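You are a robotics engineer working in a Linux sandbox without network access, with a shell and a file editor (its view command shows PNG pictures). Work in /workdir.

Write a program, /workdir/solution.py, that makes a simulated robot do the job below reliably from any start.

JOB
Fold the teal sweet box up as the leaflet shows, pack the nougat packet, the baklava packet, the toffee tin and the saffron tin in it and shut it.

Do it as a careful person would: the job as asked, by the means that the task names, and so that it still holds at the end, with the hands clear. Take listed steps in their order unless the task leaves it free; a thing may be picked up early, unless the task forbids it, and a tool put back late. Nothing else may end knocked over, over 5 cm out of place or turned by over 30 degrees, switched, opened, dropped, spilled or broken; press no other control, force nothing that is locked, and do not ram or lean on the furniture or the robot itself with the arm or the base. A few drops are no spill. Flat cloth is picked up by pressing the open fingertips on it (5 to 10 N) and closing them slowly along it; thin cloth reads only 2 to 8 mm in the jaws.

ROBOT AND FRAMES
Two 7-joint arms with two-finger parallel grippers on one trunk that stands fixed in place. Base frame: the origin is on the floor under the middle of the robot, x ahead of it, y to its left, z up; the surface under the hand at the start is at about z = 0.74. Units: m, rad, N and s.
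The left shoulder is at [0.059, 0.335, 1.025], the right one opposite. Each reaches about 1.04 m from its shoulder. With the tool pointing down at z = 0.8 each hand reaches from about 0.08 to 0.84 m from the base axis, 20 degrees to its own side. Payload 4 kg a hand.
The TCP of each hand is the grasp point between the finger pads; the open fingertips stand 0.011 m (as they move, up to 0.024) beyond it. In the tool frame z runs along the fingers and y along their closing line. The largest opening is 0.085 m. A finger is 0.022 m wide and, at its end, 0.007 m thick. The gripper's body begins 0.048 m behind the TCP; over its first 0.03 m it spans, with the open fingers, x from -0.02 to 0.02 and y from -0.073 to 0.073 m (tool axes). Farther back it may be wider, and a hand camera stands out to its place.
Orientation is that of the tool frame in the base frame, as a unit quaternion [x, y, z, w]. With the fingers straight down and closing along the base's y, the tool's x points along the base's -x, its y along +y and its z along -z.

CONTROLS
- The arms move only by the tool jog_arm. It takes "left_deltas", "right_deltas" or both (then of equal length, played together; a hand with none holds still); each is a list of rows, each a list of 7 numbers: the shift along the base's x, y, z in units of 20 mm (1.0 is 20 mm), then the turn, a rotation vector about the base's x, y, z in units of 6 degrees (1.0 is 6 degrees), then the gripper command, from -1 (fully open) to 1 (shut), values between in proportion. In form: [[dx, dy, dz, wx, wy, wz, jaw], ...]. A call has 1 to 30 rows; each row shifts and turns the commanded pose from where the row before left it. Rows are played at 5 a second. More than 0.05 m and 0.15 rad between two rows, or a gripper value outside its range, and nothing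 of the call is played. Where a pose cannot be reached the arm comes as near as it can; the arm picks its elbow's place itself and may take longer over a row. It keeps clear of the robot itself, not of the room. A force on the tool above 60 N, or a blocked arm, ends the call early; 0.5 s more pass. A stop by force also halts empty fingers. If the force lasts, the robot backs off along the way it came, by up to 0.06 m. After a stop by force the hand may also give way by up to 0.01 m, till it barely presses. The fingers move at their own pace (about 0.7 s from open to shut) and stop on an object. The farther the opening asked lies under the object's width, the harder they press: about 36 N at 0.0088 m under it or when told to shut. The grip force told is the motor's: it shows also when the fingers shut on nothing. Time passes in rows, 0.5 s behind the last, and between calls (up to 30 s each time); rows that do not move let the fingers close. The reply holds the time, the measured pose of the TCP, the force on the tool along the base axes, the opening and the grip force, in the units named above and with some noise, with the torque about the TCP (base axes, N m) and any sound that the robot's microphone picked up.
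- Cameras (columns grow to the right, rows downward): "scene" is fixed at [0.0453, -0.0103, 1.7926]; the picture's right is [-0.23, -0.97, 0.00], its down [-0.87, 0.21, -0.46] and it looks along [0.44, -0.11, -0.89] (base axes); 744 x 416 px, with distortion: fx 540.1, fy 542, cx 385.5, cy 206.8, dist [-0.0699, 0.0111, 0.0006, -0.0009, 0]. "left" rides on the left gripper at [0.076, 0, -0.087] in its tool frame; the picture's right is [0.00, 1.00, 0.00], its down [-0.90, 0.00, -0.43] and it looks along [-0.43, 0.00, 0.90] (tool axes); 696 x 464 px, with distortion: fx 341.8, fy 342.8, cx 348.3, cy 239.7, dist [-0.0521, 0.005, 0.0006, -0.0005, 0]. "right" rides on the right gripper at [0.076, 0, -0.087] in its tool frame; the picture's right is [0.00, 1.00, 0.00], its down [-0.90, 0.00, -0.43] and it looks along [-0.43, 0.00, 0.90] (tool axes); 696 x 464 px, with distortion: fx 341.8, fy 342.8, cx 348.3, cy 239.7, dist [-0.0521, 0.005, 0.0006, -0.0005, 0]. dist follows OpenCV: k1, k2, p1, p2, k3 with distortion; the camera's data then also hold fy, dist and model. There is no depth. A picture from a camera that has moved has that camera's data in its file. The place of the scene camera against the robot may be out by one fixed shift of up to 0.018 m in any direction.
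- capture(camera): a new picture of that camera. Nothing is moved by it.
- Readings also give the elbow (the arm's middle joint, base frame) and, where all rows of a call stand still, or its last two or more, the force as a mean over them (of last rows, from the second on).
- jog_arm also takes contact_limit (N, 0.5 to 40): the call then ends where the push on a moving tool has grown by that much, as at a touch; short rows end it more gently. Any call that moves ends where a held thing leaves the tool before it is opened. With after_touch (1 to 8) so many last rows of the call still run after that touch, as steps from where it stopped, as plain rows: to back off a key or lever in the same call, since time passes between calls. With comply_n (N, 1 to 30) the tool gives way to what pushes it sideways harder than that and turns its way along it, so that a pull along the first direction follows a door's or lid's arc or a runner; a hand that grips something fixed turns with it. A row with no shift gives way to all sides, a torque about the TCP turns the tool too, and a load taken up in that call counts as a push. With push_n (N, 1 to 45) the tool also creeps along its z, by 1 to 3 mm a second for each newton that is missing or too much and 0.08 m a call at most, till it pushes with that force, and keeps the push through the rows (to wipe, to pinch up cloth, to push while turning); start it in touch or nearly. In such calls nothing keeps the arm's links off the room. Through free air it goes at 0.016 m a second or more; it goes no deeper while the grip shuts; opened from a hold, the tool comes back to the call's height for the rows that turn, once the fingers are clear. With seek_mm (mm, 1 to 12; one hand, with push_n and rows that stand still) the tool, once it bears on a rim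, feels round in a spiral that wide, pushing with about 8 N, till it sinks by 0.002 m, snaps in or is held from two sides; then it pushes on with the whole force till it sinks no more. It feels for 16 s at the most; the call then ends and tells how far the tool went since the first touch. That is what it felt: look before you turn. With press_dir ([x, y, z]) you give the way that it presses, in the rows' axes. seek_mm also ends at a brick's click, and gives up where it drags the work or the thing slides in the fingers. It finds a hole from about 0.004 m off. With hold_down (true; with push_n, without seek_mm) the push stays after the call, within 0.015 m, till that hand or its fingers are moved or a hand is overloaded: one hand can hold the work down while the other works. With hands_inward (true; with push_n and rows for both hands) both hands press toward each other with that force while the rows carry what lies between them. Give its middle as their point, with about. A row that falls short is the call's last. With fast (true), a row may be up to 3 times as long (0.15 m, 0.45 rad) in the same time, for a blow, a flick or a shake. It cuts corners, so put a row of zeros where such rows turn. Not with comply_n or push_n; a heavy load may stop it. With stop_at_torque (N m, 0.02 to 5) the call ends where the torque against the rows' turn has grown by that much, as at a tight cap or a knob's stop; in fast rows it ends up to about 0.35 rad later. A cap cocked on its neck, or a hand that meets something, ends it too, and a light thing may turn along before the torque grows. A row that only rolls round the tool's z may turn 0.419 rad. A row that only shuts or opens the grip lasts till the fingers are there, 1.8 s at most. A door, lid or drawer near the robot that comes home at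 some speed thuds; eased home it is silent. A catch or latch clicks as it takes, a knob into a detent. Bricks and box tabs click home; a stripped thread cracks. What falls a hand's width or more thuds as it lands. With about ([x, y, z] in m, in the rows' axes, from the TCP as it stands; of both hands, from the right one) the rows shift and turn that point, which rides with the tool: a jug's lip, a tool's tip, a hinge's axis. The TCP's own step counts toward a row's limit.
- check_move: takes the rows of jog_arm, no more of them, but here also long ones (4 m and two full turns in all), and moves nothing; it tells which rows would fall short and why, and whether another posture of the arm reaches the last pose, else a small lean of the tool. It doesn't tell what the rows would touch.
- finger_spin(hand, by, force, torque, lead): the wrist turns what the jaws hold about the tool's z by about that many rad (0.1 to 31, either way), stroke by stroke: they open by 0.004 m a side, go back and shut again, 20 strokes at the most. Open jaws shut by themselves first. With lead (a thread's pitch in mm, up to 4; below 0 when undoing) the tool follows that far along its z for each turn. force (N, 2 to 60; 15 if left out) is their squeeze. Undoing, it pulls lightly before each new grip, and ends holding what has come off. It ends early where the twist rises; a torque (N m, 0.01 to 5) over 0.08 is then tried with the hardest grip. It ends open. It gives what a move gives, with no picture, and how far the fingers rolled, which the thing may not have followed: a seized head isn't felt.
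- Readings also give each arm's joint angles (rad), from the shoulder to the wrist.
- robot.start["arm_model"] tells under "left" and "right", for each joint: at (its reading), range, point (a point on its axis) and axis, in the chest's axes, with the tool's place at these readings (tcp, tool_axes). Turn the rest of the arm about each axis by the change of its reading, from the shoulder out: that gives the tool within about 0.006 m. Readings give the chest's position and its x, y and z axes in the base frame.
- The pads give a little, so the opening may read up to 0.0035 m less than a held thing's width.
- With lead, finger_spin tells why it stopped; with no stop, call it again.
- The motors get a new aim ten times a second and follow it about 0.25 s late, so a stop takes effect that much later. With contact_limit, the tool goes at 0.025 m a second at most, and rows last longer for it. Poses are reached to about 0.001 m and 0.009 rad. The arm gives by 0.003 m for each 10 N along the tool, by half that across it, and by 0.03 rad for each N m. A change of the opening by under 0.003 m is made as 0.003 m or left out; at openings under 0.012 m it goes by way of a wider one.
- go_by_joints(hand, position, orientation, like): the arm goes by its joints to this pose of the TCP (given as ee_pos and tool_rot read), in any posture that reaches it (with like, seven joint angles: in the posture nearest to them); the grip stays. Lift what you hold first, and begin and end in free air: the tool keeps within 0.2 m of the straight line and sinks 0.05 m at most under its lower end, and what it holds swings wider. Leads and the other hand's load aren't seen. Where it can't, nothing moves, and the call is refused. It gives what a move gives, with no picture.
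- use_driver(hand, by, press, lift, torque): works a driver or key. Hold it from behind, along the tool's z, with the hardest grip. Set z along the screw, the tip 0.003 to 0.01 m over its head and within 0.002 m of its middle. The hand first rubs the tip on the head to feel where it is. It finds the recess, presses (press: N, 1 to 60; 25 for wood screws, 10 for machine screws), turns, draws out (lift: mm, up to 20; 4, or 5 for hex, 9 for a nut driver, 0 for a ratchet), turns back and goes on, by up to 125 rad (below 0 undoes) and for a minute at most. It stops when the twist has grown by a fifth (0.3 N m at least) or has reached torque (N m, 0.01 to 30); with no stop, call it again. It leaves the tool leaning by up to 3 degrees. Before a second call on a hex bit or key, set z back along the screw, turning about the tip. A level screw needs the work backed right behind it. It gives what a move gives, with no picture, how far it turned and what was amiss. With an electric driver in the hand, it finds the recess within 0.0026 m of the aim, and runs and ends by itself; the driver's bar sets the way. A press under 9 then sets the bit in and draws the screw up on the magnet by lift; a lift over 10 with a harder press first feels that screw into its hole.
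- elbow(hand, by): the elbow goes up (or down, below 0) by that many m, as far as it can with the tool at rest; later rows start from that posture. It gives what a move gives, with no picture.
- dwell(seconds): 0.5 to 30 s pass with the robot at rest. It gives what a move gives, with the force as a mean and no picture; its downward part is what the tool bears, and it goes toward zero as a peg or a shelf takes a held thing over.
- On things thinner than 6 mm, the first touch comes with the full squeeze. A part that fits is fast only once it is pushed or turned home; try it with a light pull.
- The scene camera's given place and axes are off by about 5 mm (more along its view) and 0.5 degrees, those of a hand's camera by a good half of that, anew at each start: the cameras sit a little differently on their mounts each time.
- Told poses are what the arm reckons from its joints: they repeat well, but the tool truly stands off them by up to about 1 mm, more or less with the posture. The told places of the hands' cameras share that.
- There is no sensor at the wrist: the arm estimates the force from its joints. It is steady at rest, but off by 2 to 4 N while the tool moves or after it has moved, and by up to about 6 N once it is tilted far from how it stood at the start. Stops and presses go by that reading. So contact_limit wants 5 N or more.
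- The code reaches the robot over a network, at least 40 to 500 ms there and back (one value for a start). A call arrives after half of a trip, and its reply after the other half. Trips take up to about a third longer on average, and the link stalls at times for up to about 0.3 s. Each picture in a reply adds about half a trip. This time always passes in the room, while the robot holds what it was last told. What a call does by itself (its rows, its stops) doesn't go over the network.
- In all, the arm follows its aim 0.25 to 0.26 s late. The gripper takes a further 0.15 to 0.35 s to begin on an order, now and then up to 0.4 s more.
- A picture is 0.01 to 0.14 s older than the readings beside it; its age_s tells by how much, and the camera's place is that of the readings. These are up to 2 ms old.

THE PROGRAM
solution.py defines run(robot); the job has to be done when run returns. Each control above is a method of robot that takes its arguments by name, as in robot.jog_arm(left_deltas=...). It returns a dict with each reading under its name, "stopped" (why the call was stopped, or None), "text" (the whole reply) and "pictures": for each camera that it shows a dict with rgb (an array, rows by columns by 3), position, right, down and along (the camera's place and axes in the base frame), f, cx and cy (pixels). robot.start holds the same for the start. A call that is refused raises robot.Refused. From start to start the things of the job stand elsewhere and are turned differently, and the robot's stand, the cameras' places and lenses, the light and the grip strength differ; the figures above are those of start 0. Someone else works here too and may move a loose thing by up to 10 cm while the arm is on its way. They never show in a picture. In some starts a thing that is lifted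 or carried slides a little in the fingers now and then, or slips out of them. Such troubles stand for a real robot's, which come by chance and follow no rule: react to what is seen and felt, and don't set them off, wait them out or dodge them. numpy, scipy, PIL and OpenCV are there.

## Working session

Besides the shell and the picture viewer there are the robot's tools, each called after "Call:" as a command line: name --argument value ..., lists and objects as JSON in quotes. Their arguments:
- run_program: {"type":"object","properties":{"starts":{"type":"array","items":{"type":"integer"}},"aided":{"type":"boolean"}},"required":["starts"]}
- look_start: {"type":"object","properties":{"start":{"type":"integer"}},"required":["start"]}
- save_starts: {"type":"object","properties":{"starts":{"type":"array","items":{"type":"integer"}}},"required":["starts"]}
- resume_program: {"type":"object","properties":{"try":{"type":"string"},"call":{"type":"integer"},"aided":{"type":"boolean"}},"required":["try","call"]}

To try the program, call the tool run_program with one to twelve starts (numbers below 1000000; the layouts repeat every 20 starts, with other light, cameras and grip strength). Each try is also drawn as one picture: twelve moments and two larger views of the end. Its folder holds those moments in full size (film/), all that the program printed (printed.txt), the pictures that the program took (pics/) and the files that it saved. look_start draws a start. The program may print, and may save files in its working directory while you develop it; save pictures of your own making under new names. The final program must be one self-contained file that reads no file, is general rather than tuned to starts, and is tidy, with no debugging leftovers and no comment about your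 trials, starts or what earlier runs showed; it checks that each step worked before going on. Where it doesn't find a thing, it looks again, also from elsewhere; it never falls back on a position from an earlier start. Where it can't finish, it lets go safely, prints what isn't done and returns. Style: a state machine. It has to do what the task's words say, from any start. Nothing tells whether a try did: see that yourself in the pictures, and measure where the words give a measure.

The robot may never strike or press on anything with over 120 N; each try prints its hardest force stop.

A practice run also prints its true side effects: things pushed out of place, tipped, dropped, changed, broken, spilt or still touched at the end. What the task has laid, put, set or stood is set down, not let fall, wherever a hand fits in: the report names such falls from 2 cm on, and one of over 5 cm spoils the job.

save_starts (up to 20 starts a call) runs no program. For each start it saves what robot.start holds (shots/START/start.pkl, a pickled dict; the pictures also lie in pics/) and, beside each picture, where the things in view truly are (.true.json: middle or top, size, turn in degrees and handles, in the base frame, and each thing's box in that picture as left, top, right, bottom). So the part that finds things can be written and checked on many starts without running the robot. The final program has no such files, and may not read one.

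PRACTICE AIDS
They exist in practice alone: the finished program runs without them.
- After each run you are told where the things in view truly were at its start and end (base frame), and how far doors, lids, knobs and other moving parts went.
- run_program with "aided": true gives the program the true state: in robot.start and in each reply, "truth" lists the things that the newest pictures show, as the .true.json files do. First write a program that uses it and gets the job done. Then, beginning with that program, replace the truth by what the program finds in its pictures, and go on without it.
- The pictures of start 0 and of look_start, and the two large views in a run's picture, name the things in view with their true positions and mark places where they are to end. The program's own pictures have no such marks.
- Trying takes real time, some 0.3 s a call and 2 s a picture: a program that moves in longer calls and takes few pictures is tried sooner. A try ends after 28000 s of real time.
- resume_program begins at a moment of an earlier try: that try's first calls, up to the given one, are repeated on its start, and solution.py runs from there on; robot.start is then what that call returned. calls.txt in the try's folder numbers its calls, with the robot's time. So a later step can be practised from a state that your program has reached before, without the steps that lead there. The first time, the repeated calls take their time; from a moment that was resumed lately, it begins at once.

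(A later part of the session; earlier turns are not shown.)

Call:
run_program --starts '[100,101,102,103,104,105,106,107,108,109,110,111]' --aided false

```text
start 100: the program ran to its end; ended at 430 s after 290 calls; force stops 0; side effects: none; picture: runs/046_start100/film.png
truly, at the start (base frame, m): teal sweet box middle [0.493, -0.027, 0.745], turned 178.0 degrees; nougat packet middle [0.588, 0.276, 0.754], turned -2.0 degrees; teal sweet box inside top [0.493, -0.029, 0.747], turned 178.0 degrees; baklava packet middle [0.361, -0.489, 0.753], turned -121.0 degrees; toffee tin middle [0.412, 0.365, 0.749], turned 15.0 degrees; saffron tin middle [0.612, -0.437, 0.753], turned -107.0 degrees; teal sweet box lid middle [0.486, -0.253, 0.745], turned to 0.0 degrees (shut 90.0, open 0.0); teal sweet box front wall middle [0.496, 0.089, 0.745], turned to -0.0 degrees (shut 90.0, open 0.0); teal sweet box wall top middle [0.497, 0.116, 0.745], turned to -0.0 degrees (shut 90.0, open 0.0); teal sweet box inner wall middle [0.498, 0.143, 0.745], turned to 0.0 degrees (shut 90.0, open 0.0); teal sweet box right front ear middle [0.376, 0.094, 0.745], turned to -0.0 degrees (shut 90.0, open 0.0); teal sweet box back wall middle [0.489, -0.143, 0.745], turned to -0.0 degrees (shut 90.0, open 0.0); teal sweet box right lid wing middle [0.375, -0.253, 0.745], turned to 0.0 degrees (shut 90.0, open 0.0); teal sweet box lid flap middle [0.482, -0.359, 0.745], turned to 0.0 degrees (shut 90.0, open 0.0); teal sweet box left lid wing middle [0.596, -0.26, 0.745], turned to 0.0 degrees (shut 90.0, open 0.0); teal sweet box right side middle [0.372, -0.023, 0.745], turned to 0.0 degrees (shut 90.0, open 0.0)
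truly, at the end (base frame, m): teal sweet box middle [0.495, -0.025, 0.745], turned 178.0 degrees; teal sweet box inside top [0.495, -0.027, 0.747], turned 178.0 degrees; teal sweet box wall top middle [0.498, 0.063, 0.794], turned to 88.6 degrees (shut 90.0, open 0.0); teal sweet box front wall middle [0.498, 0.066, 0.77], turned to 89.4 degrees (shut 90.0, open 0.0); teal sweet box inner wall middle [0.497, 0.059, 0.77], turned to 90.6 degrees (shut 90.0, open 0.0); teal sweet box lid flap middle [0.497, 0.055, 0.771], turned to 86.2 degrees (shut 90.0, open 0.0); teal sweet box back wall middle [0.493, -0.118, 0.77], turned to 87.4 degrees (shut 90.0, open 0.0); teal sweet box left back ear middle [0.563, -0.116, 0.77], turned to 89.5 degrees (shut 90.0, open 0.0); teal sweet box lid middle [0.495, -0.032, 0.792], turned to 93.4 degrees (shut 90.0, open 0.0); grey work mat middle [0.491, -0.087, 0.742], turned -92.0 degrees; teal sweet box left side middle [0.592, -0.028, 0.77], turned to 89.3 degrees (shut 90.0, open 0.0); teal sweet box left lid wing middle [0.588, -0.032, 0.773], turned to 87.7 degrees (shut 90.0, open 0.0); teal sweet box right lid wing middle [0.402, -0.027, 0.773], turned to 87.7 degrees (shut 90.0, open 0.0); teal sweet box right side middle [0.398, -0.023, 0.77], turned to 89.3 degrees (shut 90.0, open 0.0); box leaflet middle [0.794, -0.11, 0.873], turned -91.0 degrees
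truly, parts that move: teal sweet box lid turns from 90 (shut) to 0 (open) degrees: 0 at the start, -4.1 to 93.4 on the way, 93.4 at the end; teal sweet box front wall turns from 90 (shut) to 0 (open) degrees: -0 at the start, -0 to 92.3 on the way, 89.4 at the end; teal sweet box wall top turns from 90 (shut) to 0 (open) degrees: -0 at the start, -0 to 90.1 on the way, 88.6 at the end; teal sweet box inner wall turns from 90 (shut) to 0 (open) degrees: 0 at the start, 0 to 124.3 on the way, 90.6 at the end; teal sweet box right front ear turns from 90 (shut) to 0 (open) degrees: -0 at the start, -0 to 169.1 on the way, 89.6 at the end; teal sweet box back wall turns from 90 (shut) to 0 (open) degrees: -0 at the start, -0 to 90.5 on the way, 87.4 at the end; teal sweet box right lid wing turns from 90 (shut) to 0 (open) degrees: 0 at the start, 0 to 90.2 on the way, 87.7 at the end; teal sweet box lid flap turns from 90 (shut) to 0 (open) degrees: 0 at the start, 0 to 101.4 on the way, 86.2 at the end
Setback in packing the sweets: the nougat packet isn't where it was seen
The box is folded, packed and shut.

start 101: the program ran to its end; ended at 464 s after 279 calls; force stops 0; side effects: none; picture: runs/046_start101/film.png
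truly, at the start (base frame, m): teal sweet box middle [0.609, -0.049, 0.745], turned 179.0 degrees; nougat packet middle [0.66, 0.301, 0.752], turned 169.0 degrees; teal sweet box inside top [0.609, -0.05, 0.747], turned 179.0 degrees; baklava packet middle [0.556, -0.463, 0.754], turned 33.0 degrees; toffee tin middle [0.442, 0.175, 0.754], turned -81.0 degrees; saffron tin middle [0.735, -0.407, 0.753], turned 77.0 degrees; teal sweet box right lid wing middle [0.496, -0.277, 0.745], turned to 0.0 degrees (shut 90.0, open 0.0); teal sweet box right front ear middle [0.49, 0.07, 0.745], turned to -0.0 degrees (shut 90.0, open 0.0); teal sweet box right back ear middle [0.487, -0.162, 0.745], turned to 0.0 degrees (shut 90.0, open 0.0); teal sweet box lid middle [0.606, -0.275, 0.745], turned to 0.0 degrees (shut 90.0, open 0.0); teal sweet box right side middle [0.489, -0.047, 0.745], turned to 0.0 degrees (shut 90.0, open 0.0); teal sweet box inner wall middle [0.612, 0.121, 0.745], turned to 0.0 degrees (shut 90.0, open 0.0); teal sweet box wall top middle [0.611, 0.095, 0.745], turned to 0.0 degrees (shut 90.0, open 0.0); teal sweet box lid flap middle [0.605, -0.381, 0.745], turned to 0.0 degrees (shut 90.0, open 0.0); teal sweet box front wall middle [0.611, 0.067, 0.745], turned to -0.0 degrees (shut 90.0, open 0.0); teal sweet box back wall middle [0.608, -0.164, 0.745], turned to -0.0 degrees (shut 90.0, open 0.0)
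truly, at the end (base frame, m): teal sweet box middle [0.61, -0.05, 0.745], turned 179.0 degrees; teal sweet box inside top [0.61, -0.052, 0.747], turned 179.0 degrees; teal sweet box wall top middle [0.611, 0.038, 0.793], turned to 93.3 degrees (shut 90.0, open 0.0); teal sweet box front wall middle [0.611, 0.042, 0.77], turned to 89.4 degrees (shut 90.0, open 0.0); teal sweet box inner wall middle [0.611, 0.034, 0.77], turned to 85.9 degrees (shut 90.0, open 0.0); teal sweet box lid flap middle [0.611, 0.03, 0.769], turned to 85.6 degrees (shut 90.0, open 0.0); teal sweet box back wall middle [0.608, -0.143, 0.77], turned to 87.4 degrees (shut 90.0, open 0.0); teal sweet box left back ear middle [0.678, -0.14, 0.77], turned to 89.4 degrees (shut 90.0, open 0.0); teal sweet box lid middle [0.61, -0.057, 0.791], turned to 94.1 degrees (shut 90.0, open 0.0); teal sweet box left side middle [0.707, -0.052, 0.77], turned to 89.5 degrees (shut 90.0, open 0.0); teal sweet box left lid wing middle [0.702, -0.056, 0.772], turned to 87.8 degrees (shut 90.0, open 0.0); grey work mat middle [0.609, -0.108, 0.742], turned -91.0 degrees; teal sweet box right lid wing middle [0.517, -0.053, 0.772], turned to 87.8 degrees (shut 90.0, open 0.0); teal sweet box right side middle [0.513, -0.049, 0.77], turned to 89.5 degrees (shut 90.0, open 0.0); box leaflet middle [0.917, -0.073, 0.873], turned -93.0 degrees
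truly, parts that move: teal sweet box right lid wing turns from 90 (shut) to 0 (open) degrees: 0 at the start, 0 to 89.9 on the way, 87.8 at the end; teal sweet box right front ear turns from 90 (shut) to 0 (open) degrees: -0 at the start, -0 to 170.8 on the way, 89.6 at the end; teal sweet box right back ear turns from 90 (shut) to 0 (open) degrees: 0 at the start, 0 to 172 on the way, 89.4 at the end; teal sweet box lid turns from 90 (shut) to 0 (open) degrees: 0 at the start, -2.3 to 94.1 on the way, 94.1 at the end; teal sweet box right side turns from 90 (shut) to 0 (open) degrees: 0 at the start, 0 to 91.3 on the way, 89.5 at the end; teal sweet box inner wall turns from 90 (shut) to 0 (open) degrees: 0 at the start, 0 to 109.4 on the way, 85.9 at the end; teal sweet box wall top turns from 90 (shut) to 0 (open) degrees: 0 at the start, 0 to 117.6 on the way, 93.3 at the end; teal sweet box lid flap turns from 90 (shut) to 0 (open) degrees: 0 at the start, 0 to 102 on the way, 85.6 at the end
The box is folded, packed and shut.

start 102: the program ran to its end; ended at 517 s after 280 calls; force stops 0; side effects: none; picture: runs/046_start102/film.png
truly, at the start (base frame, m): teal sweet box middle [0.506, 0.047, 0.745], turned -179.0 degrees; nougat packet middle [0.618, 0.393, 0.752], turned 2.0 degrees; teal sweet box inside top [0.506, 0.045, 0.747], turned -179.0 degrees; baklava packet middle [0.38, -0.351, 0.754], turned 83.0 degrees; toffee tin middle [0.375, 0.328, 0.753], turned -130.0 degrees; saffron tin middle [0.642, -0.373, 0.753], turned 72.0 degrees; teal sweet box right lid wing middle [0.4, -0.185, 0.745], turned to 0.0 degrees (shut 90.0, open 0.0); teal sweet box right front ear middle [0.383, 0.162, 0.745], turned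 to -0.0 degrees (shut 90.0, open 0.0); teal sweet box lid middle [0.511, -0.18, 0.745], turned to 0.0 degrees (shut 90.0, open 0.0); teal sweet box right back ear middle [0.388, -0.071, 0.745], turned to 0.0 degrees (shut 90.0, open 0.0); teal sweet box wall top middle [0.503, 0.19, 0.745], turned to -0.0 degrees (shut 90.0, open 0.0); teal sweet box inner wall middle [0.502, 0.217, 0.745], turned to 0.0 degrees (shut 90.0, open 0.0); teal sweet box front wall middle [0.504, 0.162, 0.745], turned to -0.0 degrees (shut 90.0, open 0.0); teal sweet box back wall middle [0.508, -0.069, 0.745], turned to -0.0 degrees (shut 90.0, open 0.0); teal sweet box lid flap middle [0.513, -0.286, 0.745], turned to 0.0 degrees (shut 90.0, open 0.0); teal sweet box right side middle [0.385, 0.044, 0.745], turned to 0.0 degrees (shut 90.0, open 0.0)
truly, at the end (base frame, m): teal sweet box middle [0.505, 0.046, 0.745], turned -179.0 degrees; teal sweet box inside top [0.505, 0.044, 0.747], turned -179.0 degrees; teal sweet box wall top middle [0.504, 0.134, 0.794], turned to 89.8 degrees (shut 90.0, open 0.0); teal sweet box front wall middle [0.503, 0.137, 0.77], turned to 89.4 degrees (shut 90.0, open 0.0); teal sweet box inner wall middle [0.504, 0.13, 0.77], turned to 89.3 degrees (shut 90.0, open 0.0); teal sweet box lid flap middle [0.504, 0.126, 0.77], turned to 85.9 degrees (shut 90.0, open 0.0); teal sweet box back wall middle [0.507, -0.047, 0.77], turned to 87.4 degrees (shut 90.0, open 0.0); teal sweet box left back ear middle [0.577, -0.041, 0.77], turned to 89.5 degrees (shut 90.0, open 0.0); teal sweet box lid middle [0.506, 0.039, 0.792], turned to 93.8 degrees (shut 90.0, open 0.0); teal sweet box left side middle [0.602, 0.048, 0.77], turned to 89.4 degrees (shut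 90.0, open 0.0); teal sweet box left lid wing middle [0.598, 0.043, 0.773], turned to 87.8 degrees (shut 90.0, open 0.0); grey work mat middle [0.507, -0.013, 0.742], turned -89.0 degrees; teal sweet box right lid wing middle [0.413, 0.039, 0.773], turned to 87.8 degrees (shut 90.0, open 0.0); teal sweet box right side middle [0.409, 0.044, 0.77], turned to 89.4 degrees (shut 90.0, open 0.0); box leaflet middle [0.816, 0.012, 0.873], turned -85.0 degrees
truly, parts that move: teal sweet box right lid wing turns from 90 (shut) to 0 (open) degrees: 0 at the start, 0 to 89.8 on the way, 87.8 at the end; teal sweet box right front ear turns from 90 (shut) to 0 (open) degrees: -0 at the start, -0 to 172 on the way, 89.6 at the end; teal sweet box lid turns from 90 (shut) to 0 (open) degrees: 0 at the start, -1 to 93.8 on the way, 93.8 at the end; teal sweet box right back ear turns from 90 (shut) to 0 (open) degrees: 0 at the start, 0 to 172 on the way, 89.3 at the end; teal sweet box wall top turns from 90 (shut) to 0 (open) degrees: -0 at the start, -0 to 91.1 on the way, 89.8 at the end; teal sweet box inner wall turns from 90 (shut) to 0 (open) degrees: 0 at the start, 0 to 121.4 on the way, 89.3 at the end; teal sweet box front wall turns from 90 (shut) to 0 (open) degrees: -0 at the start, -0 to 92.3 on the way, 89.4 at the end; teal sweet box back wall turns from 90 (shut) to 0 (open) degrees: -0 at the start, -0.3 to 90.5 on the way, 87.4 at the end
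The box is folded, packed and shut.

start 103: the program ran to its end; ended at 457 s after 278 calls; force stops 0; side effects: none; picture: runs/046_start103/film.png
truly, at the start (base frame, m): teal sweet box middle [0.461, 0.033, 0.745], turned 180.0 degrees; nougat packet middle [0.528, 0.402, 0.752], turned 55.0 degrees; teal sweet box inside top [0.461, 0.031, 0.747], turned 180.0 degrees; baklava packet middle [0.358, -0.402, 0.754], turned -55.0 degrees; toffee tin middle [0.428, 0.268, 0.753], turned 12.0 degrees; saffron tin middle [0.56, -0.407, 0.753], turned 102.0 degrees; teal sweet box lid middle [0.461, -0.193, 0.745], turned to 0.0 degrees (shut 90.0, open 0.0); teal sweet box inner wall middle [0.461, 0.203, 0.745], turned to 0.0 degrees (shut 90.0, open 0.0); teal sweet box wall top middle [0.461, 0.176, 0.745], turned to -0.0 degrees (shut 90.0, open 0.0); teal sweet box front wall middle [0.461, 0.149, 0.745], turned to -0.0 degrees (shut 90.0, open 0.0); teal sweet box right lid wing middle [0.35, -0.196, 0.745], turned to 0.0 degrees (shut 90.0, open 0.0); teal sweet box right front ear middle [0.341, 0.151, 0.745], turned to -0.0 degrees (shut 90.0, open 0.0); teal sweet box back wall middle [0.461, -0.083, 0.745], turned to -0.0 degrees (shut 90.0, open 0.0); teal sweet box right back ear middle [0.34, -0.082, 0.745], turned to 0.0 degrees (shut 90.0, open 0.0); teal sweet box lid flap middle [0.46, -0.299, 0.745], turned to 0.0 degrees (shut 90.0, open 0.0); teal sweet box left lid wing middle [0.571, -0.197, 0.745], turned to 0.0 degrees (shut 90.0, open 0.0)
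truly, at the end (base frame, m): teal sweet box middle [0.463, 0.033, 0.745], turned 179.0 degrees; teal sweet box inside top [0.463, 0.032, 0.747], turned 179.0 degrees; teal sweet box wall top middle [0.465, 0.122, 0.794], turned to 90.2 degrees (shut 90.0, open 0.0); teal sweet box front wall middle [0.465, 0.125, 0.77], turned to 89.4 degrees (shut 90.0, open 0.0); teal sweet box inner wall middle [0.465, 0.118, 0.77], turned to 89.0 degrees (shut 90.0, open 0.0); teal sweet box lid flap middle [0.465, 0.114, 0.77], turned to 86.0 degrees (shut 90.0, open 0.0); teal sweet box back wall middle [0.462, -0.059, 0.77], turned to 87.4 degrees (shut 90.0, open 0.0); teal sweet box left back ear middle [0.532, -0.056, 0.77], turned to 89.5 degrees (shut 90.0, open 0.0); teal sweet box lid middle [0.463, 0.026, 0.792], turned to 93.7 degrees (shut 90.0, open 0.0); grey work mat middle [0.461, -0.027, 0.742], turned -90.0 degrees; teal sweet box left side middle [0.56, 0.032, 0.77], turned to 89.4 degrees (shut 90.0, open 0.0); teal sweet box left lid wing middle [0.556, 0.028, 0.773], turned to 87.7 degrees (shut 90.0, open 0.0); teal sweet box right lid wing middle [0.371, 0.03, 0.773], turned to 87.7 degrees (shut 90.0, open 0.0); teal sweet box right side middle [0.367, 0.035, 0.77], turned to 89.4 degrees (shut 90.0, open 0.0); box leaflet middle [0.777, -0.055, 0.873], turned -89.0 degrees
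truly, parts that move: teal sweet box lid turns from 90 (shut) to 0 (open) degrees: 0 at the start, -1 to 93.7 on the way, 93.7 at the end; teal sweet box inner wall turns from 90 (shut) to 0 (open) degrees: 0 at the start, 0 to 122 on the way, 89 at the end; teal sweet box wall top turns from 90 (shut) to 0 (open) degrees: -0 at the start, -0 to 91.5 on the way, 90.2 at the end; teal sweet box front wall turns from 90 (shut) to 0 (open) degrees: -0 at the start, -0 to 92.4 on the way, 89.4 at the end; teal sweet box right lid wing turns from 90 (shut) to 0 (open) degrees: 0 at the start, 0 to 90.2 on the way, 87.7 at the end; teal sweet box right front ear turns from 90 (shut) to 0 (open) degrees: -0 at the start, -0 to 170.4 on the way, 89.6 at the end; teal sweet box back wall turns from 90 (shut) to 0 (open) degrees: -0 at the start, -0.1 to 90.5 on the way, 87.4 at the end; teal sweet box right back ear turns from 90 (shut) to 0 (open) degrees: 0 at the start, 0 to 172 on the way, 89.3 at the end
The box is folded, packed and shut.

start 104: the program ran to its end; ended at 402 s after 276 calls; force stops 0; side effects: none; picture: runs/046_start104/film.png
truly, at the start (base frame, m): teal sweet box middle [0.447, 0.043, 0.745], turned 180.0 degrees; nougat packet middle [0.382, 0.39, 0.753], turned -159.0 degrees; teal sweet box inside top [0.447, 0.041, 0.747], turned 180.0 degrees; baklava packet middle [0.491, -0.435, 0.752], turned 58.0 degrees; toffee tin middle [0.503, 0.393, 0.752], turned -148.0 degrees; saffron tin middle [0.401, -0.362, 0.753], turned 63.0 degrees; teal sweet box left lid wing middle [0.557, -0.187, 0.745], turned to 0.0 degrees (shut 90.0, open 0.0); teal sweet box lid middle [0.446, -0.183, 0.745], turned to 0.0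 degrees (shut 90.0, open 0.0); teal sweet box lid flap middle [0.446, -0.289, 0.745], turned to 0.0 degrees (shut 90.0, open 0.0); teal sweet box left back ear middle [0.567, -0.073, 0.745], turned to 0.0 degrees (shut 90.0, open 0.0); teal sweet box back wall middle [0.447, -0.073, 0.745], turned to -0.0 degrees (shut 90.0, open 0.0); teal sweet box right lid wing middle [0.335, -0.186, 0.745], turned to 0.0 degrees (shut 90.0, open 0.0); grey work mat middle [0.447, -0.017, 0.742], turned -90.0 degrees; box leaflet middle [0.743, -0.041, 0.873], turned -93.0 degrees; teal sweet box inner wall middle [0.448, 0.213, 0.745], turned to 0.0 degrees (shut 90.0, open 0.0); teal sweet box wall top middle [0.448, 0.186, 0.745], turned to -0.0 degrees (shut 90.0, open 0.0)
truly, at the end (base frame, m): teal sweet box middle [0.447, 0.041, 0.745], turned 180.0 degrees; teal sweet box inside top [0.447, 0.039, 0.747], turned 180.0 degrees; teal sweet box wall top middle [0.448, 0.13, 0.793], turned to 92.0 degrees (shut 90.0, open 0.0); teal sweet box front wall middle [0.448, 0.133, 0.77], turned to 89.4 degrees (shut 90.0, open 0.0); teal sweet box inner wall middle [0.448, 0.126, 0.77], turned to 87.2 degrees (shut 90.0, open 0.0); teal sweet box lid flap middle [0.448, 0.121, 0.771], turned to 86.0 degrees (shut 90.0, open 0.0); teal sweet box back wall middle [0.447, -0.052, 0.77], turned to 87.4 degrees (shut 90.0, open 0.0); teal sweet box left back ear middle [0.516, -0.048, 0.77], turned to 89.4 degrees (shut 90.0, open 0.0); teal sweet box lid middle [0.447, 0.034, 0.792], turned to 93.6 degrees (shut 90.0, open 0.0); teal sweet box left side middle [0.544, 0.041, 0.77], turned to 89.4 degrees (shut 90.0, open 0.0); teal sweet box left lid wing middle [0.54, 0.036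, 0.773], turned to 87.8 degrees (shut 90.0, open 0.0); grey work mat middle [0.447, -0.017, 0.742], turned -90.0 degrees; teal sweet box right lid wing middle [0.354, 0.037, 0.773], turned to 87.8 degrees (shut 90.0, open 0.0); teal sweet box right side middle [0.35, 0.042, 0.77], turned to 89.4 degrees (shut 90.0, open 0.0); box leaflet middle [0.743, -0.041, 0.873], turned -93.0 degrees
truly, parts that move: teal sweet box left lid wing turns from 90 (shut) to 0 (open) degrees: 0 at the start, 0 to 87.8 on the way, 87.8 at the end; teal sweet box lid turns from 90 (shut) to 0 (open) degrees: 0 at the start, -1.1 to 93.6 on the way, 93.6 at the end; teal sweet box lid flap turns from 90 (shut) to 0 (open) degrees: 0 at the start, 0 to 101.5 on the way, 86 at the end; teal sweet box left back ear turns from 90 (shut) to 0 (open) degrees: 0 at the start, 0 to 172 on the way, 89.4 at the end; teal sweet box back wall turns from 90 (shut) to 0 (open) degrees: -0 at the start, -0.4 to 90.5 on the way, 87.4 at the end; teal sweet box right lid wing turns from 90 (shut) to 0 (open) degrees: 0 at the start, 0 to 90 on the way, 87.8 at the end; teal sweet box inner wall turns from 90 (shut) to 0 (open) degrees: 0 at the start, 0 to 108.9 on the way, 87.2 at the end; teal sweet box wall top turns from 90 (shut) to 0 (open) degrees: -0 at the start, -0 to 113.8 on the way, 92 at the end
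The box is folded, packed and shut.

start 105: the program ran to its end; ended at 73 s after 38 calls; force stops 0; side effects: none; picture: runs/046_start105/film.png
truly, at the start (base frame, m): teal sweet box middle [0.649, 0.129, 0.745], turned 177.0 degrees; nougat packet middle [0.604, 0.545, 0.75], turned 36.0 degrees; teal sweet box inside top [0.649, 0.128, 0.747], turned 177.0 degrees; baklava packet middle [0.61, -0.377, 0.75], turned 9.0 degrees; toffee tin middle [0.731, 0.431, 0.753], turned 42.0 degrees; saffron tin middle [0.658, -0.282, 0.753], turned -64.0 degrees; teal sweet box right front ear middle [0.534, 0.252, 0.745], turned to -0.0 degrees (shut 90.0, open 0.0); teal sweet box right lid wing middle [0.528, -0.095, 0.745], turned to 0.0 degrees (shut 90.0, open 0.0); teal sweet box right side middle [0.528, 0.135, 0.745], turned to 0.0 degrees (shut 90.0, open 0.0); teal sweet box right back ear middle [0.523, 0.019, 0.745], turned to 0.0 degrees (shut 90.0, open 0.0); teal sweet box wall top middle [0.655, 0.272, 0.745], turned to -0.0 degrees (shut 90.0, open 0.0); teal sweet box inner wall middle [0.656, 0.299, 0.745], turned to 0.0 degrees (shut 90.0, open 0.0); teal sweet box front wall middle [0.654, 0.245, 0.745], turned to -0.0 degrees (shut 90.0, open 0.0); teal sweet box lid middle [0.639, -0.097, 0.745], turned to 0.0 degrees (shut 90.0, open 0.0); teal sweet box lid flap middle [0.634, -0.203, 0.745], turned to 0.0 degrees (shut 90.0, open 0.0); teal sweet box back wall middle [0.644, 0.014, 0.745], turned to -0.0 degrees (shut 90.0, open 0.0)
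truly, at the end (base frame, m): teal sweet box middle [0.649, 0.129, 0.745], turned 177.0 degrees; nougat packet middle [0.604, 0.545, 0.75], turned 36.0 degrees; teal sweet box inside top [0.649, 0.128, 0.747], turned 177.0 degrees; baklava packet middle [0.61, -0.377, 0.75], turned 9.0 degrees; toffee tin middle [0.731, 0.431, 0.753], turned 42.0 degrees; saffron tin middle [0.658, -0.282, 0.753], turned -64.0 degrees; teal sweet box left side middle [0.77, 0.124, 0.746], turned to 0.0 degrees (shut 90.0, open 0.0); teal sweet box left front ear middle [0.775, 0.241, 0.746], turned to 0.0 degrees (shut 90.0, open 0.0); teal sweet box right back ear middle [0.537, 0.019, 0.767], turned to 0.0 degrees (shut 90.0, open 0.0); teal sweet box right side middle [0.542, 0.134, 0.767], turned to 63.8 degrees (shut 90.0, open 0.0); grey work mat middle [0.646, 0.07, 0.742], turned -93.0 degrees; teal sweet box back wall middle [0.644, 0.014, 0.745], turned to 0.0 degrees (shut 90.0, open 0.0); teal sweet box front wall middle [0.654, 0.245, 0.745], turned to 0.0 degrees (shut 90.0, open 0.0); teal sweet box wall top middle [0.655, 0.272, 0.745], turned to -0.0 degrees (shut 90.0, open 0.0); teal sweet box left back ear middle [0.764, 0.009, 0.746], turned to 0.0 degrees (shut 90.0, open 0.0); box leaflet middle [0.956, 0.075, 0.873], turned -90.0 degrees
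truly, parts that move: teal sweet box right front ear turns from 90 (shut) to 0 (open) degrees: -0 at the start, -0 to -0 on the way, 0 at the end; teal sweet box right lid wing turns from 90 (shut) to 0 (open) degrees: 0 at the start, 0 to 0 on the way, 0 at the end; teal sweet box right side turns from 90 (shut) to 0 (open) degrees: 0 at the start, 0 to 63.8 on the way, 63.8 at the end; teal sweet box right back ear turns from 90 (shut) to 0 (open) degrees: 0 at the start, 0 to 0 on the way, 0 at the end; teal sweet box wall top turns from 90 (shut) to 0 (open) degrees: -0 at the start, -0 to -0 on the way, -0 at the end; teal sweet box inner wall turns from 90 (shut) to 0 (open) degrees: 0 at the start, 0 to 0 on the way, 0 at the end; teal sweet box front wall turns from 90 (shut) to 0 (open) degrees: -0 at the start, -0 to -0 on the way, 0 at the end; teal sweet box lid turns from 90 (shut) to 0 (open) degrees: 0 at the start, 0 to 0 on the way, 0 at the end
Setback in folding the far side up: a pose is out of reach
While backing off: a pose is out of reach
While backing off: a pose is out of reach
Setback in folding the far side up: a pose is out of reach
While backing off: a pose is out of reach
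While backing off: a pose is out of reach
Setback in folding the far side up: a pose is out of reach
While backing off: a pose is out of reach
While backing off: a pose is out of reach
Setback in folding the far side up: a pose is out of reach
While backing off: a pose is out of reach
While backing off: a pose is out of reach
Setback in folding the far side up: a pose is out of reach
While backing off: a pose is out of reach
While backing off: a pose is out of reach
Not done: folding the far side up, folding the front ears in, creasing the inner wall, creasing the front wall, rolling the front wall over the ears, locking the inner wall, folding the back ears in, folding the near wing, folding the far wing, folding the lid's flap, lifting the lid off the mat, raising the back wall, packing the nougat packet, packing the baklava packet, packing the toffee tin, packing the saffron tin, closing the lid and tucking its flap in, pressing the lid home

start 106: the program ran to its end; ended at 467 s after 276 calls; force stops 0; side effects: none; picture: runs/046_start106/film.png
truly, at the start (base frame, m): teal sweet box middle [0.462, 0.139, 0.745], turned 179.0 degrees; nougat packet middle [0.45, 0.523, 0.75], turned 88.0 degrees; teal sweet box inside top [0.462, 0.137, 0.747], turned 179.0 degrees; baklava packet middle [0.594, -0.229, 0.754], turned -132.0 degrees; toffee tin middle [0.306, 0.348, 0.753], turned -168.0 degrees; saffron tin middle [0.296, -0.258, 0.753], turned -161.0 degrees; teal sweet box lid middle [0.458, -0.087, 0.745], turned to 0.0 degrees (shut 90.0, open 0.0); teal sweet box back wall middle [0.46, 0.023, 0.745], turned to -0.0 degrees (shut 90.0, open 0.0); teal sweet box right lid wing middle [0.347, -0.089, 0.745], turned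 to 0.0 degrees (shut 90.0, open 0.0); teal sweet box lid flap middle [0.456, -0.193, 0.745], turned to 0.0 degrees (shut 90.0, open 0.0); teal sweet box left lid wing middle [0.569, -0.093, 0.745], turned to 0.0 degrees (shut 90.0, open 0.0); teal sweet box inner wall middle [0.465, 0.309, 0.745], turned to 0.0 degrees (shut 90.0, open 0.0); teal sweet box wall top middle [0.465, 0.282, 0.745], turned to -0.0 degrees (shut 90.0, open 0.0); teal sweet box right back ear middle [0.34, 0.026, 0.745], turned to 0.0 degrees (shut 90.0, open 0.0); teal sweet box left back ear middle [0.58, 0.021, 0.745], turned to 0.0 degrees (shut 90.0, open 0.0); grey work mat middle [0.461, 0.079, 0.742], turned -91.0 degrees
truly, at the end (base frame, m): teal sweet box middle [0.464, 0.14, 0.745], turned 179.0 degrees; teal sweet box inside top [0.464, 0.138, 0.747], turned 179.0 degrees; teal sweet box wall top middle [0.466, 0.228, 0.793], turned to 92.3 degrees (shut 90.0, open 0.0); teal sweet box front wall middle [0.466, 0.232, 0.77], turned to 89.4 degrees (shut 90.0, open 0.0); teal sweet box inner wall middle [0.466, 0.225, 0.77], turned to 86.9 degrees (shut 90.0, open 0.0); teal sweet box lid flap middle [0.466, 0.22, 0.769], turned to 85.6 degrees (shut 90.0, open 0.0); teal sweet box back wall middle [0.462, 0.047, 0.77], turned to 87.5 degrees (shut 90.0, open 0.0); teal sweet box left back ear middle [0.532, 0.05, 0.77], turned to 89.4 degrees (shut 90.0, open 0.0); teal sweet box lid middle [0.464, 0.133, 0.791], turned to 94.1 degrees (shut 90.0, open 0.0); teal sweet box left side middle [0.561, 0.137, 0.77], turned to 89.5 degrees (shut 90.0, open 0.0); teal sweet box left lid wing middle [0.557, 0.133, 0.772], turned to 87.8 degrees (shut 90.0, open 0.0); grey work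 mat middle [0.461, 0.079, 0.742], turned -91.0 degrees; teal sweet box right lid wing middle [0.371, 0.138, 0.772], turned to 87.8 degrees (shut 90.0, open 0.0); teal sweet box right side middle [0.367, 0.142, 0.77], turned to 89.5 degrees (shut 90.0, open 0.0); box leaflet middle [0.769, 0.047, 0.873], turned -86.0 degrees
truly, parts that move: teal sweet box lid turns from 90 (shut) to 0 (open) degrees: 0 at the start, -1 to 94.1 on the way, 94.1 at the end; teal sweet box back wall turns from 90 (shut) to 0 (open) degrees: -0 at the start, -1 to 90.5 on the way, 87.5 at the end; teal sweet box right lid wing turns from 90 (shut) to 0 (open) degrees: 0 at the start, 0 to 90.1 on the way, 87.8 at the end; teal sweet box lid flap turns from 90 (shut) to 0 (open) degrees: 0 at the start, 0 to 100.5 on the way, 85.6 at the end; teal sweet box left lid wing turns from 90 (shut) to 0 (open) degrees: 0 at the start, 0 to 87.8 on the way, 87.8 at the end; teal sweet box inner wall turns from 90 (shut) to 0 (open) degrees: 0 at the start, 0 to 108.4 on the way, 86.9 at the end; teal sweet box wall top turns from 90 (shut) to 0 (open) degrees: -0 at the start, -0 to 114.7 on the way, 92.3 at the end; teal sweet box right back ear turns from 90 (shut) to 0 (open) degrees: 0 at the start, 0 to 172 on the way, 89.4 at the end
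The box is folded, packed and shut.

start 107: the program ran to its end; ended at 448 s after 293 calls; force stops 0; side effects: none; picture: runs/046_start107/film.png
truly, at the start (base frame, m): teal sweet box middle [0.656, 0.044, 0.745], turned 179.0 degrees; nougat packet middle [0.564, 0.391, 0.753], turned -37.0 degrees; teal sweet box inside top [0.656, 0.042, 0.747], turned 179.0 degrees; baklava packet middle [0.486, -0.383, 0.754], turned 114.0 degrees; toffee tin middle [0.724, 0.28, 0.753], turned -132.0 degrees; saffron tin middle [0.571, -0.39, 0.753], turned -74.0 degrees; teal sweet box right front ear middle [0.537, 0.163, 0.745], turned to -0.0 degrees (shut 90.0, open 0.0); teal sweet box right lid wing middle [0.543, -0.184, 0.745], turned to 0.0 degrees (shut 90.0, open 0.0); teal sweet box inner wall middle [0.658, 0.214, 0.745], turned to 0.0 degrees (shut 90.0, open 0.0); teal sweet box wall top middle [0.658, 0.187, 0.745], turned to -0.0 degrees (shut 90.0, open 0.0); teal sweet box lid flap middle [0.653, -0.288, 0.745], turned to 0.0 degrees (shut 90.0, open 0.0); teal sweet box front wall middle [0.658, 0.16, 0.745], turned to -0.0 degrees (shut 90.0, open 0.0); teal sweet box right side middle [0.536, 0.045, 0.745], turned to 0.0 degrees (shut 90.0, open 0.0); teal sweet box lid middle [0.654, -0.182, 0.745], turned to 0.0 degrees (shut 90.0, open 0.0); teal sweet box right back ear middle [0.535, -0.07, 0.745], turned to 0.0 degrees (shut 90.0, open 0.0); teal sweet box back wall middle [0.655, -0.072, 0.745], turned to -0.0 degrees (shut 90.0, open 0.0)
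truly, at the end (base frame, m): teal sweet box middle [0.657, 0.039, 0.745], turned 179.0 degrees; teal sweet box inside top [0.657, 0.037, 0.747], turned 179.0 degrees; teal sweet box wall top middle [0.658, 0.127, 0.793], turned to 92.0 degrees (shut 90.0, open 0.0); teal sweet box front wall middle [0.658, 0.13, 0.77], turned to 89.4 degrees (shut 90.0, open 0.0); teal sweet box inner wall middle [0.658, 0.123, 0.77], turned to 87.1 degrees (shut 90.0, open 0.0); teal sweet box lid flap middle [0.658, 0.119, 0.771], turned to 86.1 degrees (shut 90.0, open 0.0); teal sweet box back wall middle [0.655, -0.054, 0.77], turned to 87.4 degrees (shut 90.0, open 0.0); teal sweet box left back ear middle [0.724, -0.051, 0.77], turned to 89.4 degrees (shut 90.0, open 0.0); teal sweet box lid middle [0.656, 0.032, 0.792], turned to 93.6 degrees (shut 90.0, open 0.0); teal sweet box left side middle [0.753, 0.037, 0.77], turned to 89.4 degrees (shut 90.0, open 0.0); teal sweet box left lid wing middle [0.749, 0.032, 0.773], turned to 87.7 degrees (shut 90.0, open 0.0); grey work mat middle [0.656, -0.016, 0.742], turned -91.0 degrees; teal sweet box right lid wing middle [0.564, 0.036, 0.773], turned to 87.7 degrees (shut 90.0, open 0.0); teal sweet box right side middle [0.56, 0.041, 0.77], turned to 89.4 degrees (shut 90.0, open 0.0); box leaflet middle [0.963, -0.033, 0.873], turned -91.0 degrees
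truly, parts that move: teal sweet box right front ear turns from 90 (shut) to 0 (open) degrees: -0 at the start, -0 to 171.8 on the way, 89.6 at the end; teal sweet box right lid wing turns from 90 (shut) to 0 (open) degrees: 0 at the start, 0 to 89.9 on the way, 87.7 at the end; teal sweet box inner wall turns from 90 (shut) to 0 (open) degrees: 0 at the start, 0 to 110.4 on the way, 87.1 at the end; teal sweet box wall top turns from 90 (shut) to 0 (open) degrees: -0 at the start, -0 to 113.6 on the way, 92 at the end; teal sweet box lid flap turns from 90 (shut) to 0 (open) degrees: 0 at the start, 0 to 97.5 on the way, 86.1 at the end; teal sweet box front wall turns from 90 (shut) to 0 (open) degrees: -0 at the start, -0 to 90.5 on the way, 89.4 at the end; teal sweet box right side turns from 90 (shut) to 0 (open) degrees: 0 at the start, 0 to 90.5 on the way, 89.4 at the end; teal sweet box lid turns from 90 (shut) to 0 (open) degrees: 0 at the start, -2.2 to 93.6 on the way, 93.6 at the end
Setback in packing the sweets: the fingers didn't get the nougat packet
The box is folded, packed and shut.

start 108: the program ran to its end; ended at 418 s after 278 calls; force stops 0; side effects: none; picture: runs/046_start108/film.png
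truly, at the start (base frame, m): teal sweet box middle [0.565, -0.034, 0.745], turned -180.0 degrees; nougat packet middle [0.457, 0.372, 0.75], turned -128.0 degrees; teal sweet box inside top [0.565, -0.035, 0.747], turned -180.0 degrees; baklava packet middle [0.681, -0.492, 0.753], turned -10.0 degrees; toffee tin middle [0.676, 0.264, 0.753], turned -12.0 degrees; saffron tin middle [0.577, -0.496, 0.752], turned 167.0 degrees; teal sweet box inner wall middle [0.564, 0.136, 0.745], turned to 0.0 degrees (shut 90.0, open 0.0); teal sweet box wall top middle [0.564, 0.11, 0.745], turned to -0.0 degrees (shut 90.0, open 0.0); teal sweet box front wall middle [0.564, 0.082, 0.745], turned to -0.0 degrees (shut 90.0, open 0.0); teal sweet box right front ear middle [0.444, 0.083, 0.745], turned to -0.0 degrees (shut 90.0, open 0.0); teal sweet box left front ear middle [0.685, 0.084, 0.745], turned to -0.0 degrees (shut 90.0, open 0.0); teal sweet box right side middle [0.444, -0.034, 0.745], turned to 0.0 degrees (shut 90.0, open 0.0); teal sweet box right back ear middle [0.445, -0.149, 0.745], turned to 0.0 degrees (shut 90.0, open 0.0); teal sweet box right lid wing middle [0.455, -0.263, 0.745], turned to 0.0 degrees (shut 90.0, open 0.0); teal sweet box left side middle [0.686, -0.033, 0.745], turned to 0.0 degrees (shut 90.0, open 0.0); grey work mat middle [0.565, -0.093, 0.742], turned -90.0 degrees
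truly, at the end (base frame, m): teal sweet box middle [0.569, -0.032, 0.745], turned 180.0 degrees; teal sweet box wall top middle [0.57, 0.057, 0.794], turned to 88.0 degrees (shut 90.0, open 0.0); teal sweet box front wall middle [0.57, 0.06, 0.77], turned to 89.4 degrees (shut 90.0, open 0.0); teal sweet box inner wall middle [0.57, 0.053, 0.77], turned to 91.1 degrees (shut 90.0, open 0.0); teal sweet box lid flap middle [0.57, 0.048, 0.772], turned to 86.4 degrees (shut 90.0, open 0.0); teal sweet box back wall middle [0.568, -0.125, 0.77], turned to 87.4 degrees (shut 90.0, open 0.0); teal sweet box left back ear middle [0.638, -0.121, 0.77], turned to 89.5 degrees (shut 90.0, open 0.0); teal sweet box lid middle [0.569, -0.039, 0.793], turned to 93.2 degrees (shut 90.0, open 0.0); grey work mat middle [0.565, -0.093, 0.742], turned -90.0 degrees; teal sweet box left lid wing middle [0.662, -0.037, 0.774], turned to 87.7 degrees (shut 90.0, open 0.0); teal sweet box left side middle [0.666, -0.033, 0.77], turned to 89.3 degrees (shut 90.0, open 0.0); teal sweet box right lid wing middle [0.476, -0.035, 0.774], turned to 87.7 degrees (shut 90.0, open 0.0); teal sweet box right side middle [0.472, -0.031, 0.77], turned to 89.3 degrees (shut 90.0, open 0.0); box leaflet middle [0.863, -0.064, 0.873], turned -93.0 degrees
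truly, parts that move: teal sweet box inner wall turns from 90 (shut) to 0 (open) degrees: 0 at the start, 0 to 122.2 on the way, 91.1 at the end; teal sweet box wall top turns from 90 (shut) to 0 (open) degrees: -0 at the start, -0 to 89.6 on the way, 88 at the end; teal sweet box front wall turns from 90 (shut) to 0 (open) degrees: -0 at the start, -0 to 90.8 on the way, 89.4 at the end; teal sweet box right front ear turns from 90 (shut) to 0 (open) degrees: -0 at the start, -0 to 168.4 on the way, 89.6 at the end; teal sweet box left front ear turns from 90 (shut) to 0 (open) degrees: -0 at the start, -0 to 167.5 on the way, 89.6 at the end; teal sweet box right side turns from 90 (shut) to 0 (open) degrees: 0 at the start, 0 to 89.3 on the way, 89.3 at the end; teal sweet box right back ear turns from 90 (shut) to 0 (open) degrees: 0 at the start, 0 to 172 on the way, 89.3 at the end; teal sweet box right lid wing turns from 90 (shut) to 0 (open) degrees: 0 at the start, 0 to 90.3 on the way, 87.7 at the end
The box is folded, packed and shut.

start 109: the program ran to its end; ended at 655 s after 349 calls; force stops 0; side effects: gift saffron on the floor; picture: runs/046_start109/film.png
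truly, at the start (base frame, m): teal sweet box middle [0.493, 0.194, 0.745], turned -177.0 degrees; nougat packet middle [0.433, 0.478, 0.754], turned -38.0 degrees; teal sweet box inside top [0.493, 0.192, 0.747], turned -177.0 degrees; baklava packet middle [0.391, -0.246, 0.754], turned -143.0 degrees; toffee tin middle [0.608, 0.481, 0.753], turned 85.0 degrees; saffron tin middle [0.585, -0.336, 0.749], turned -106.0 degrees; teal sweet box right lid wing middle [0.394, -0.041, 0.745], turned to 0.0 degrees (shut 90.0, open 0.0); teal sweet box inner wall middle [0.485, 0.364, 0.745], turned to 0.0 degrees (shut 90.0, open 0.0); teal sweet box wall top middle [0.486, 0.337, 0.745], turned to -0.0 degrees (shut 90.0, open 0.0); teal sweet box right back ear middle [0.379, 0.073, 0.745], turned to 0.0 degrees (shut 90.0, open 0.0); teal sweet box front wall middle [0.488, 0.309, 0.745], turned to -0.0 degrees (shut 90.0, open 0.0); teal sweet box lid middle [0.504, -0.032, 0.745], turned to 0.0 degrees (shut 90.0, open 0.0); teal sweet box left front ear middle [0.608, 0.317, 0.745], turned to -0.0 degrees (shut 90.0, open 0.0); teal sweet box back wall middle [0.499, 0.078, 0.745], turned to -0.0 degrees (shut 90.0, open 0.0); teal sweet box right front ear middle [0.367, 0.305, 0.745], turned to -0.0 degrees (shut 90.0, open 0.0); teal sweet box lid flap middle [0.509, -0.138, 0.745], turned to 0.0 degrees (shut 90.0, open 0.0)
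truly, at the end (base frame, m): teal sweet box middle [0.494, 0.192, 0.745], turned -178.0 degrees; nougat packet middle [0.53, 0.158, 0.757], turned -88.0 degrees; teal sweet box inside top [0.494, 0.19, 0.747], turned -178.0 degrees; baklava packet middle [0.46, 0.152, 0.757], turned 92.0 degrees; toffee tin middle [0.53, 0.238, 0.756], turned 115.0 degrees; saffron tin middle [0.233, -0.232, 0.015], turned 165.0 degrees; teal sweet box right lid wing middle [0.409, -0.011, 0.833], turned to 87.2 degrees (shut 90.0, open 0.0); teal sweet box lid flap middle [0.505, -0.093, 0.88], turned to 44.1 degrees (shut 90.0, open 0.0); teal sweet box lid middle [0.502, -0.015, 0.816], turned to -0.3 degrees (shut 90.0, open 0.0); teal sweet box wall top middle [0.491, 0.28, 0.793], turned to 91.2 degrees (shut 90.0, open 0.0); teal sweet box front wall middle [0.491, 0.283, 0.77], turned to 89.4 degrees (shut 90.0, open 0.0); teal sweet box inner wall middle [0.491, 0.276, 0.77], turned to 87.9 degrees (shut 90.0, open 0.0); teal sweet box right back ear middle [0.428, 0.101, 0.77], turned to 90.7 degrees (shut 90.0, open 0.0); teal sweet box back wall middle [0.499, 0.08, 0.758], turned to 31.7 degrees (shut 90.0, open 0.0); teal sweet box left lid wing middle [0.595, -0.004, 0.833], turned to 85.7 degrees (shut 90.0, open 0.0); teal sweet box right side middle [0.398, 0.188, 0.77], turned to 89.3 degrees (shut 90.0, open 0.0)
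truly, parts that move: teal sweet box right lid wing turns from 90 (shut) to 0 (open) degrees: 0 at the start, 0 to 89.7 on the way, 87.2 at the end; teal sweet box inner wall turns from 90 (shut) to 0 (open) degrees: 0 at the start, 0 to 120.8 on the way, 87.9 at the end; teal sweet box wall top turns from 90 (shut) to 0 (open) degrees: -0 at the start, -0 to 92.4 on the way, 91.2 at the end; teal sweet box right back ear turns from 90 (shut) to 0 (open) degrees: 0 at the start, 0 to 172 on the way, 90.7 at the end; teal sweet box front wall turns from 90 (shut) to 0 (open) degrees: -0 at the start, -0 to 91.9 on the way, 89.4 at the end; teal sweet box lid turns from 90 (shut) to 0 (open) degrees: 0 at the start, -1 to 10.1 on the way, -0.3 at the end; teal sweet box left front ear turns from 90 (shut) to 0 (open) degrees: -0 at the start, -0 to 164.7 on the way, 89.6 at the end; teal sweet box back wall turns from 90 (shut) to 0 (open) degrees: -0 at the start, -0.1 to 31.7 on the way, 31.7 at the end
Setback in packing the sweets: stopped in row 15 (right hand): the held thing left the tool; the commanded pose is now the measured one
Setback in packing the sweets: the saffron tin isn't where it was seen
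Setback in packing the sweets: the saffron tin isn't seen lying flat
Setback in packing the sweets: the saffron tin isn't where it was seen
Setback in packing the sweets: the saffron tin isn't seen lying flat
Setback in packing the sweets: the saffron tin isn't where it was seen
Setback in packing the sweets: the saffron tin isn't seen lying flat
Setback in packing the sweets: the saffron tin isn't where it was seen
Not done: packing the saffron tin, closing the lid and tucking its flap in, pressing the lid home

start 110: the program ran to its end; ended at 461 s after 276 calls; force stops 0; side effects: none; picture: runs/046_start110/film.png
truly, at the start (base frame, m): teal sweet box middle [0.586, 0.065, 0.745], turned 180.0 degrees; nougat packet middle [0.724, 0.293, 0.754], turned 70.0 degrees; teal sweet box inside top [0.586, 0.063, 0.747], turned 180.0 degrees; baklava packet middle [0.45, -0.348, 0.754], turned -30.0 degrees; toffee tin middle [0.534, 0.409, 0.752], turned -78.0 degrees; saffron tin middle [0.719, -0.307, 0.753], turned -47.0 degrees; teal sweet box right lid wing middle [0.475, -0.164, 0.745], turned to 0.0 degrees (shut 90.0, open 0.0); teal sweet box lid middle [0.585, -0.161, 0.745], turned to 0.0 degrees (shut 90.0, open 0.0); teal sweet box lid flap middle [0.585, -0.267, 0.745], turned to 0.0 degrees (shut 90.0, open 0.0); teal sweet box right front ear middle [0.466, 0.183, 0.745], turned to -0.0 degrees (shut 90.0, open 0.0); teal sweet box right back ear middle [0.465, -0.05, 0.745], turned to 0.0 degrees (shut 90.0, open 0.0); teal sweet box back wall middle [0.586, -0.051, 0.745], turned to -0.0 degrees (shut 90.0, open 0.0); teal sweet box inner wall middle [0.587, 0.235, 0.745], turned to 0.0 degrees (shut 90.0,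 open 0.0); teal sweet box wall top middle [0.587, 0.208, 0.745], turned to -0.0 degrees (shut 90.0, open 0.0); teal sweet box front wall middle [0.587, 0.181, 0.745], turned to -0.0 degrees (shut 90.0, open 0.0); teal sweet box left lid wing middle [0.696, -0.165, 0.745], turned to 0.0 degrees (shut 90.0, open 0.0)
truly, at the end (base frame, m): teal sweet box middle [0.587, 0.065, 0.745], turned 179.0 degrees; teal sweet box inside top [0.587, 0.063, 0.747], turned 179.0 degrees; teal sweet box wall top middle [0.588, 0.154, 0.794], turned to 89.8 degrees (shut 90.0, open 0.0); teal sweet box front wall middle [0.588, 0.157, 0.77], turned to 89.4 degrees (shut 90.0, open 0.0); teal sweet box inner wall middle [0.588, 0.15, 0.77], turned to 89.3 degrees (shut 90.0, open 0.0); teal sweet box lid flap middle [0.588, 0.145, 0.77], turned to 86.0 degrees (shut 90.0, open 0.0); teal sweet box back wall middle [0.586, -0.027, 0.77], turned to 87.4 degrees (shut 90.0, open 0.0); teal sweet box left back ear middle [0.656, -0.024, 0.77], turned to 89.5 degrees (shut 90.0, open 0.0); teal sweet box lid middle [0.587, 0.058, 0.792], turned to 93.7 degrees (shut 90.0, open 0.0); grey work mat middle [0.586, 0.005, 0.742], turned -90.0 degrees; teal sweet box left side middle [0.684, 0.064, 0.77], turned to 89.4 degrees (shut 90.0, open 0.0); teal sweet box left lid wing middle [0.68, 0.06, 0.773], turned to 87.7 degrees (shut 90.0, open 0.0); teal sweet box right lid wing middle [0.494, 0.062, 0.773], turned to 87.7 degrees (shut 90.0, open 0.0); teal sweet box right side middle [0.49, 0.066, 0.77], turned to 89.4 degrees (shut 90.0, open 0.0); box leaflet middle [0.903, 0.023, 0.873], turned -95.0 degrees
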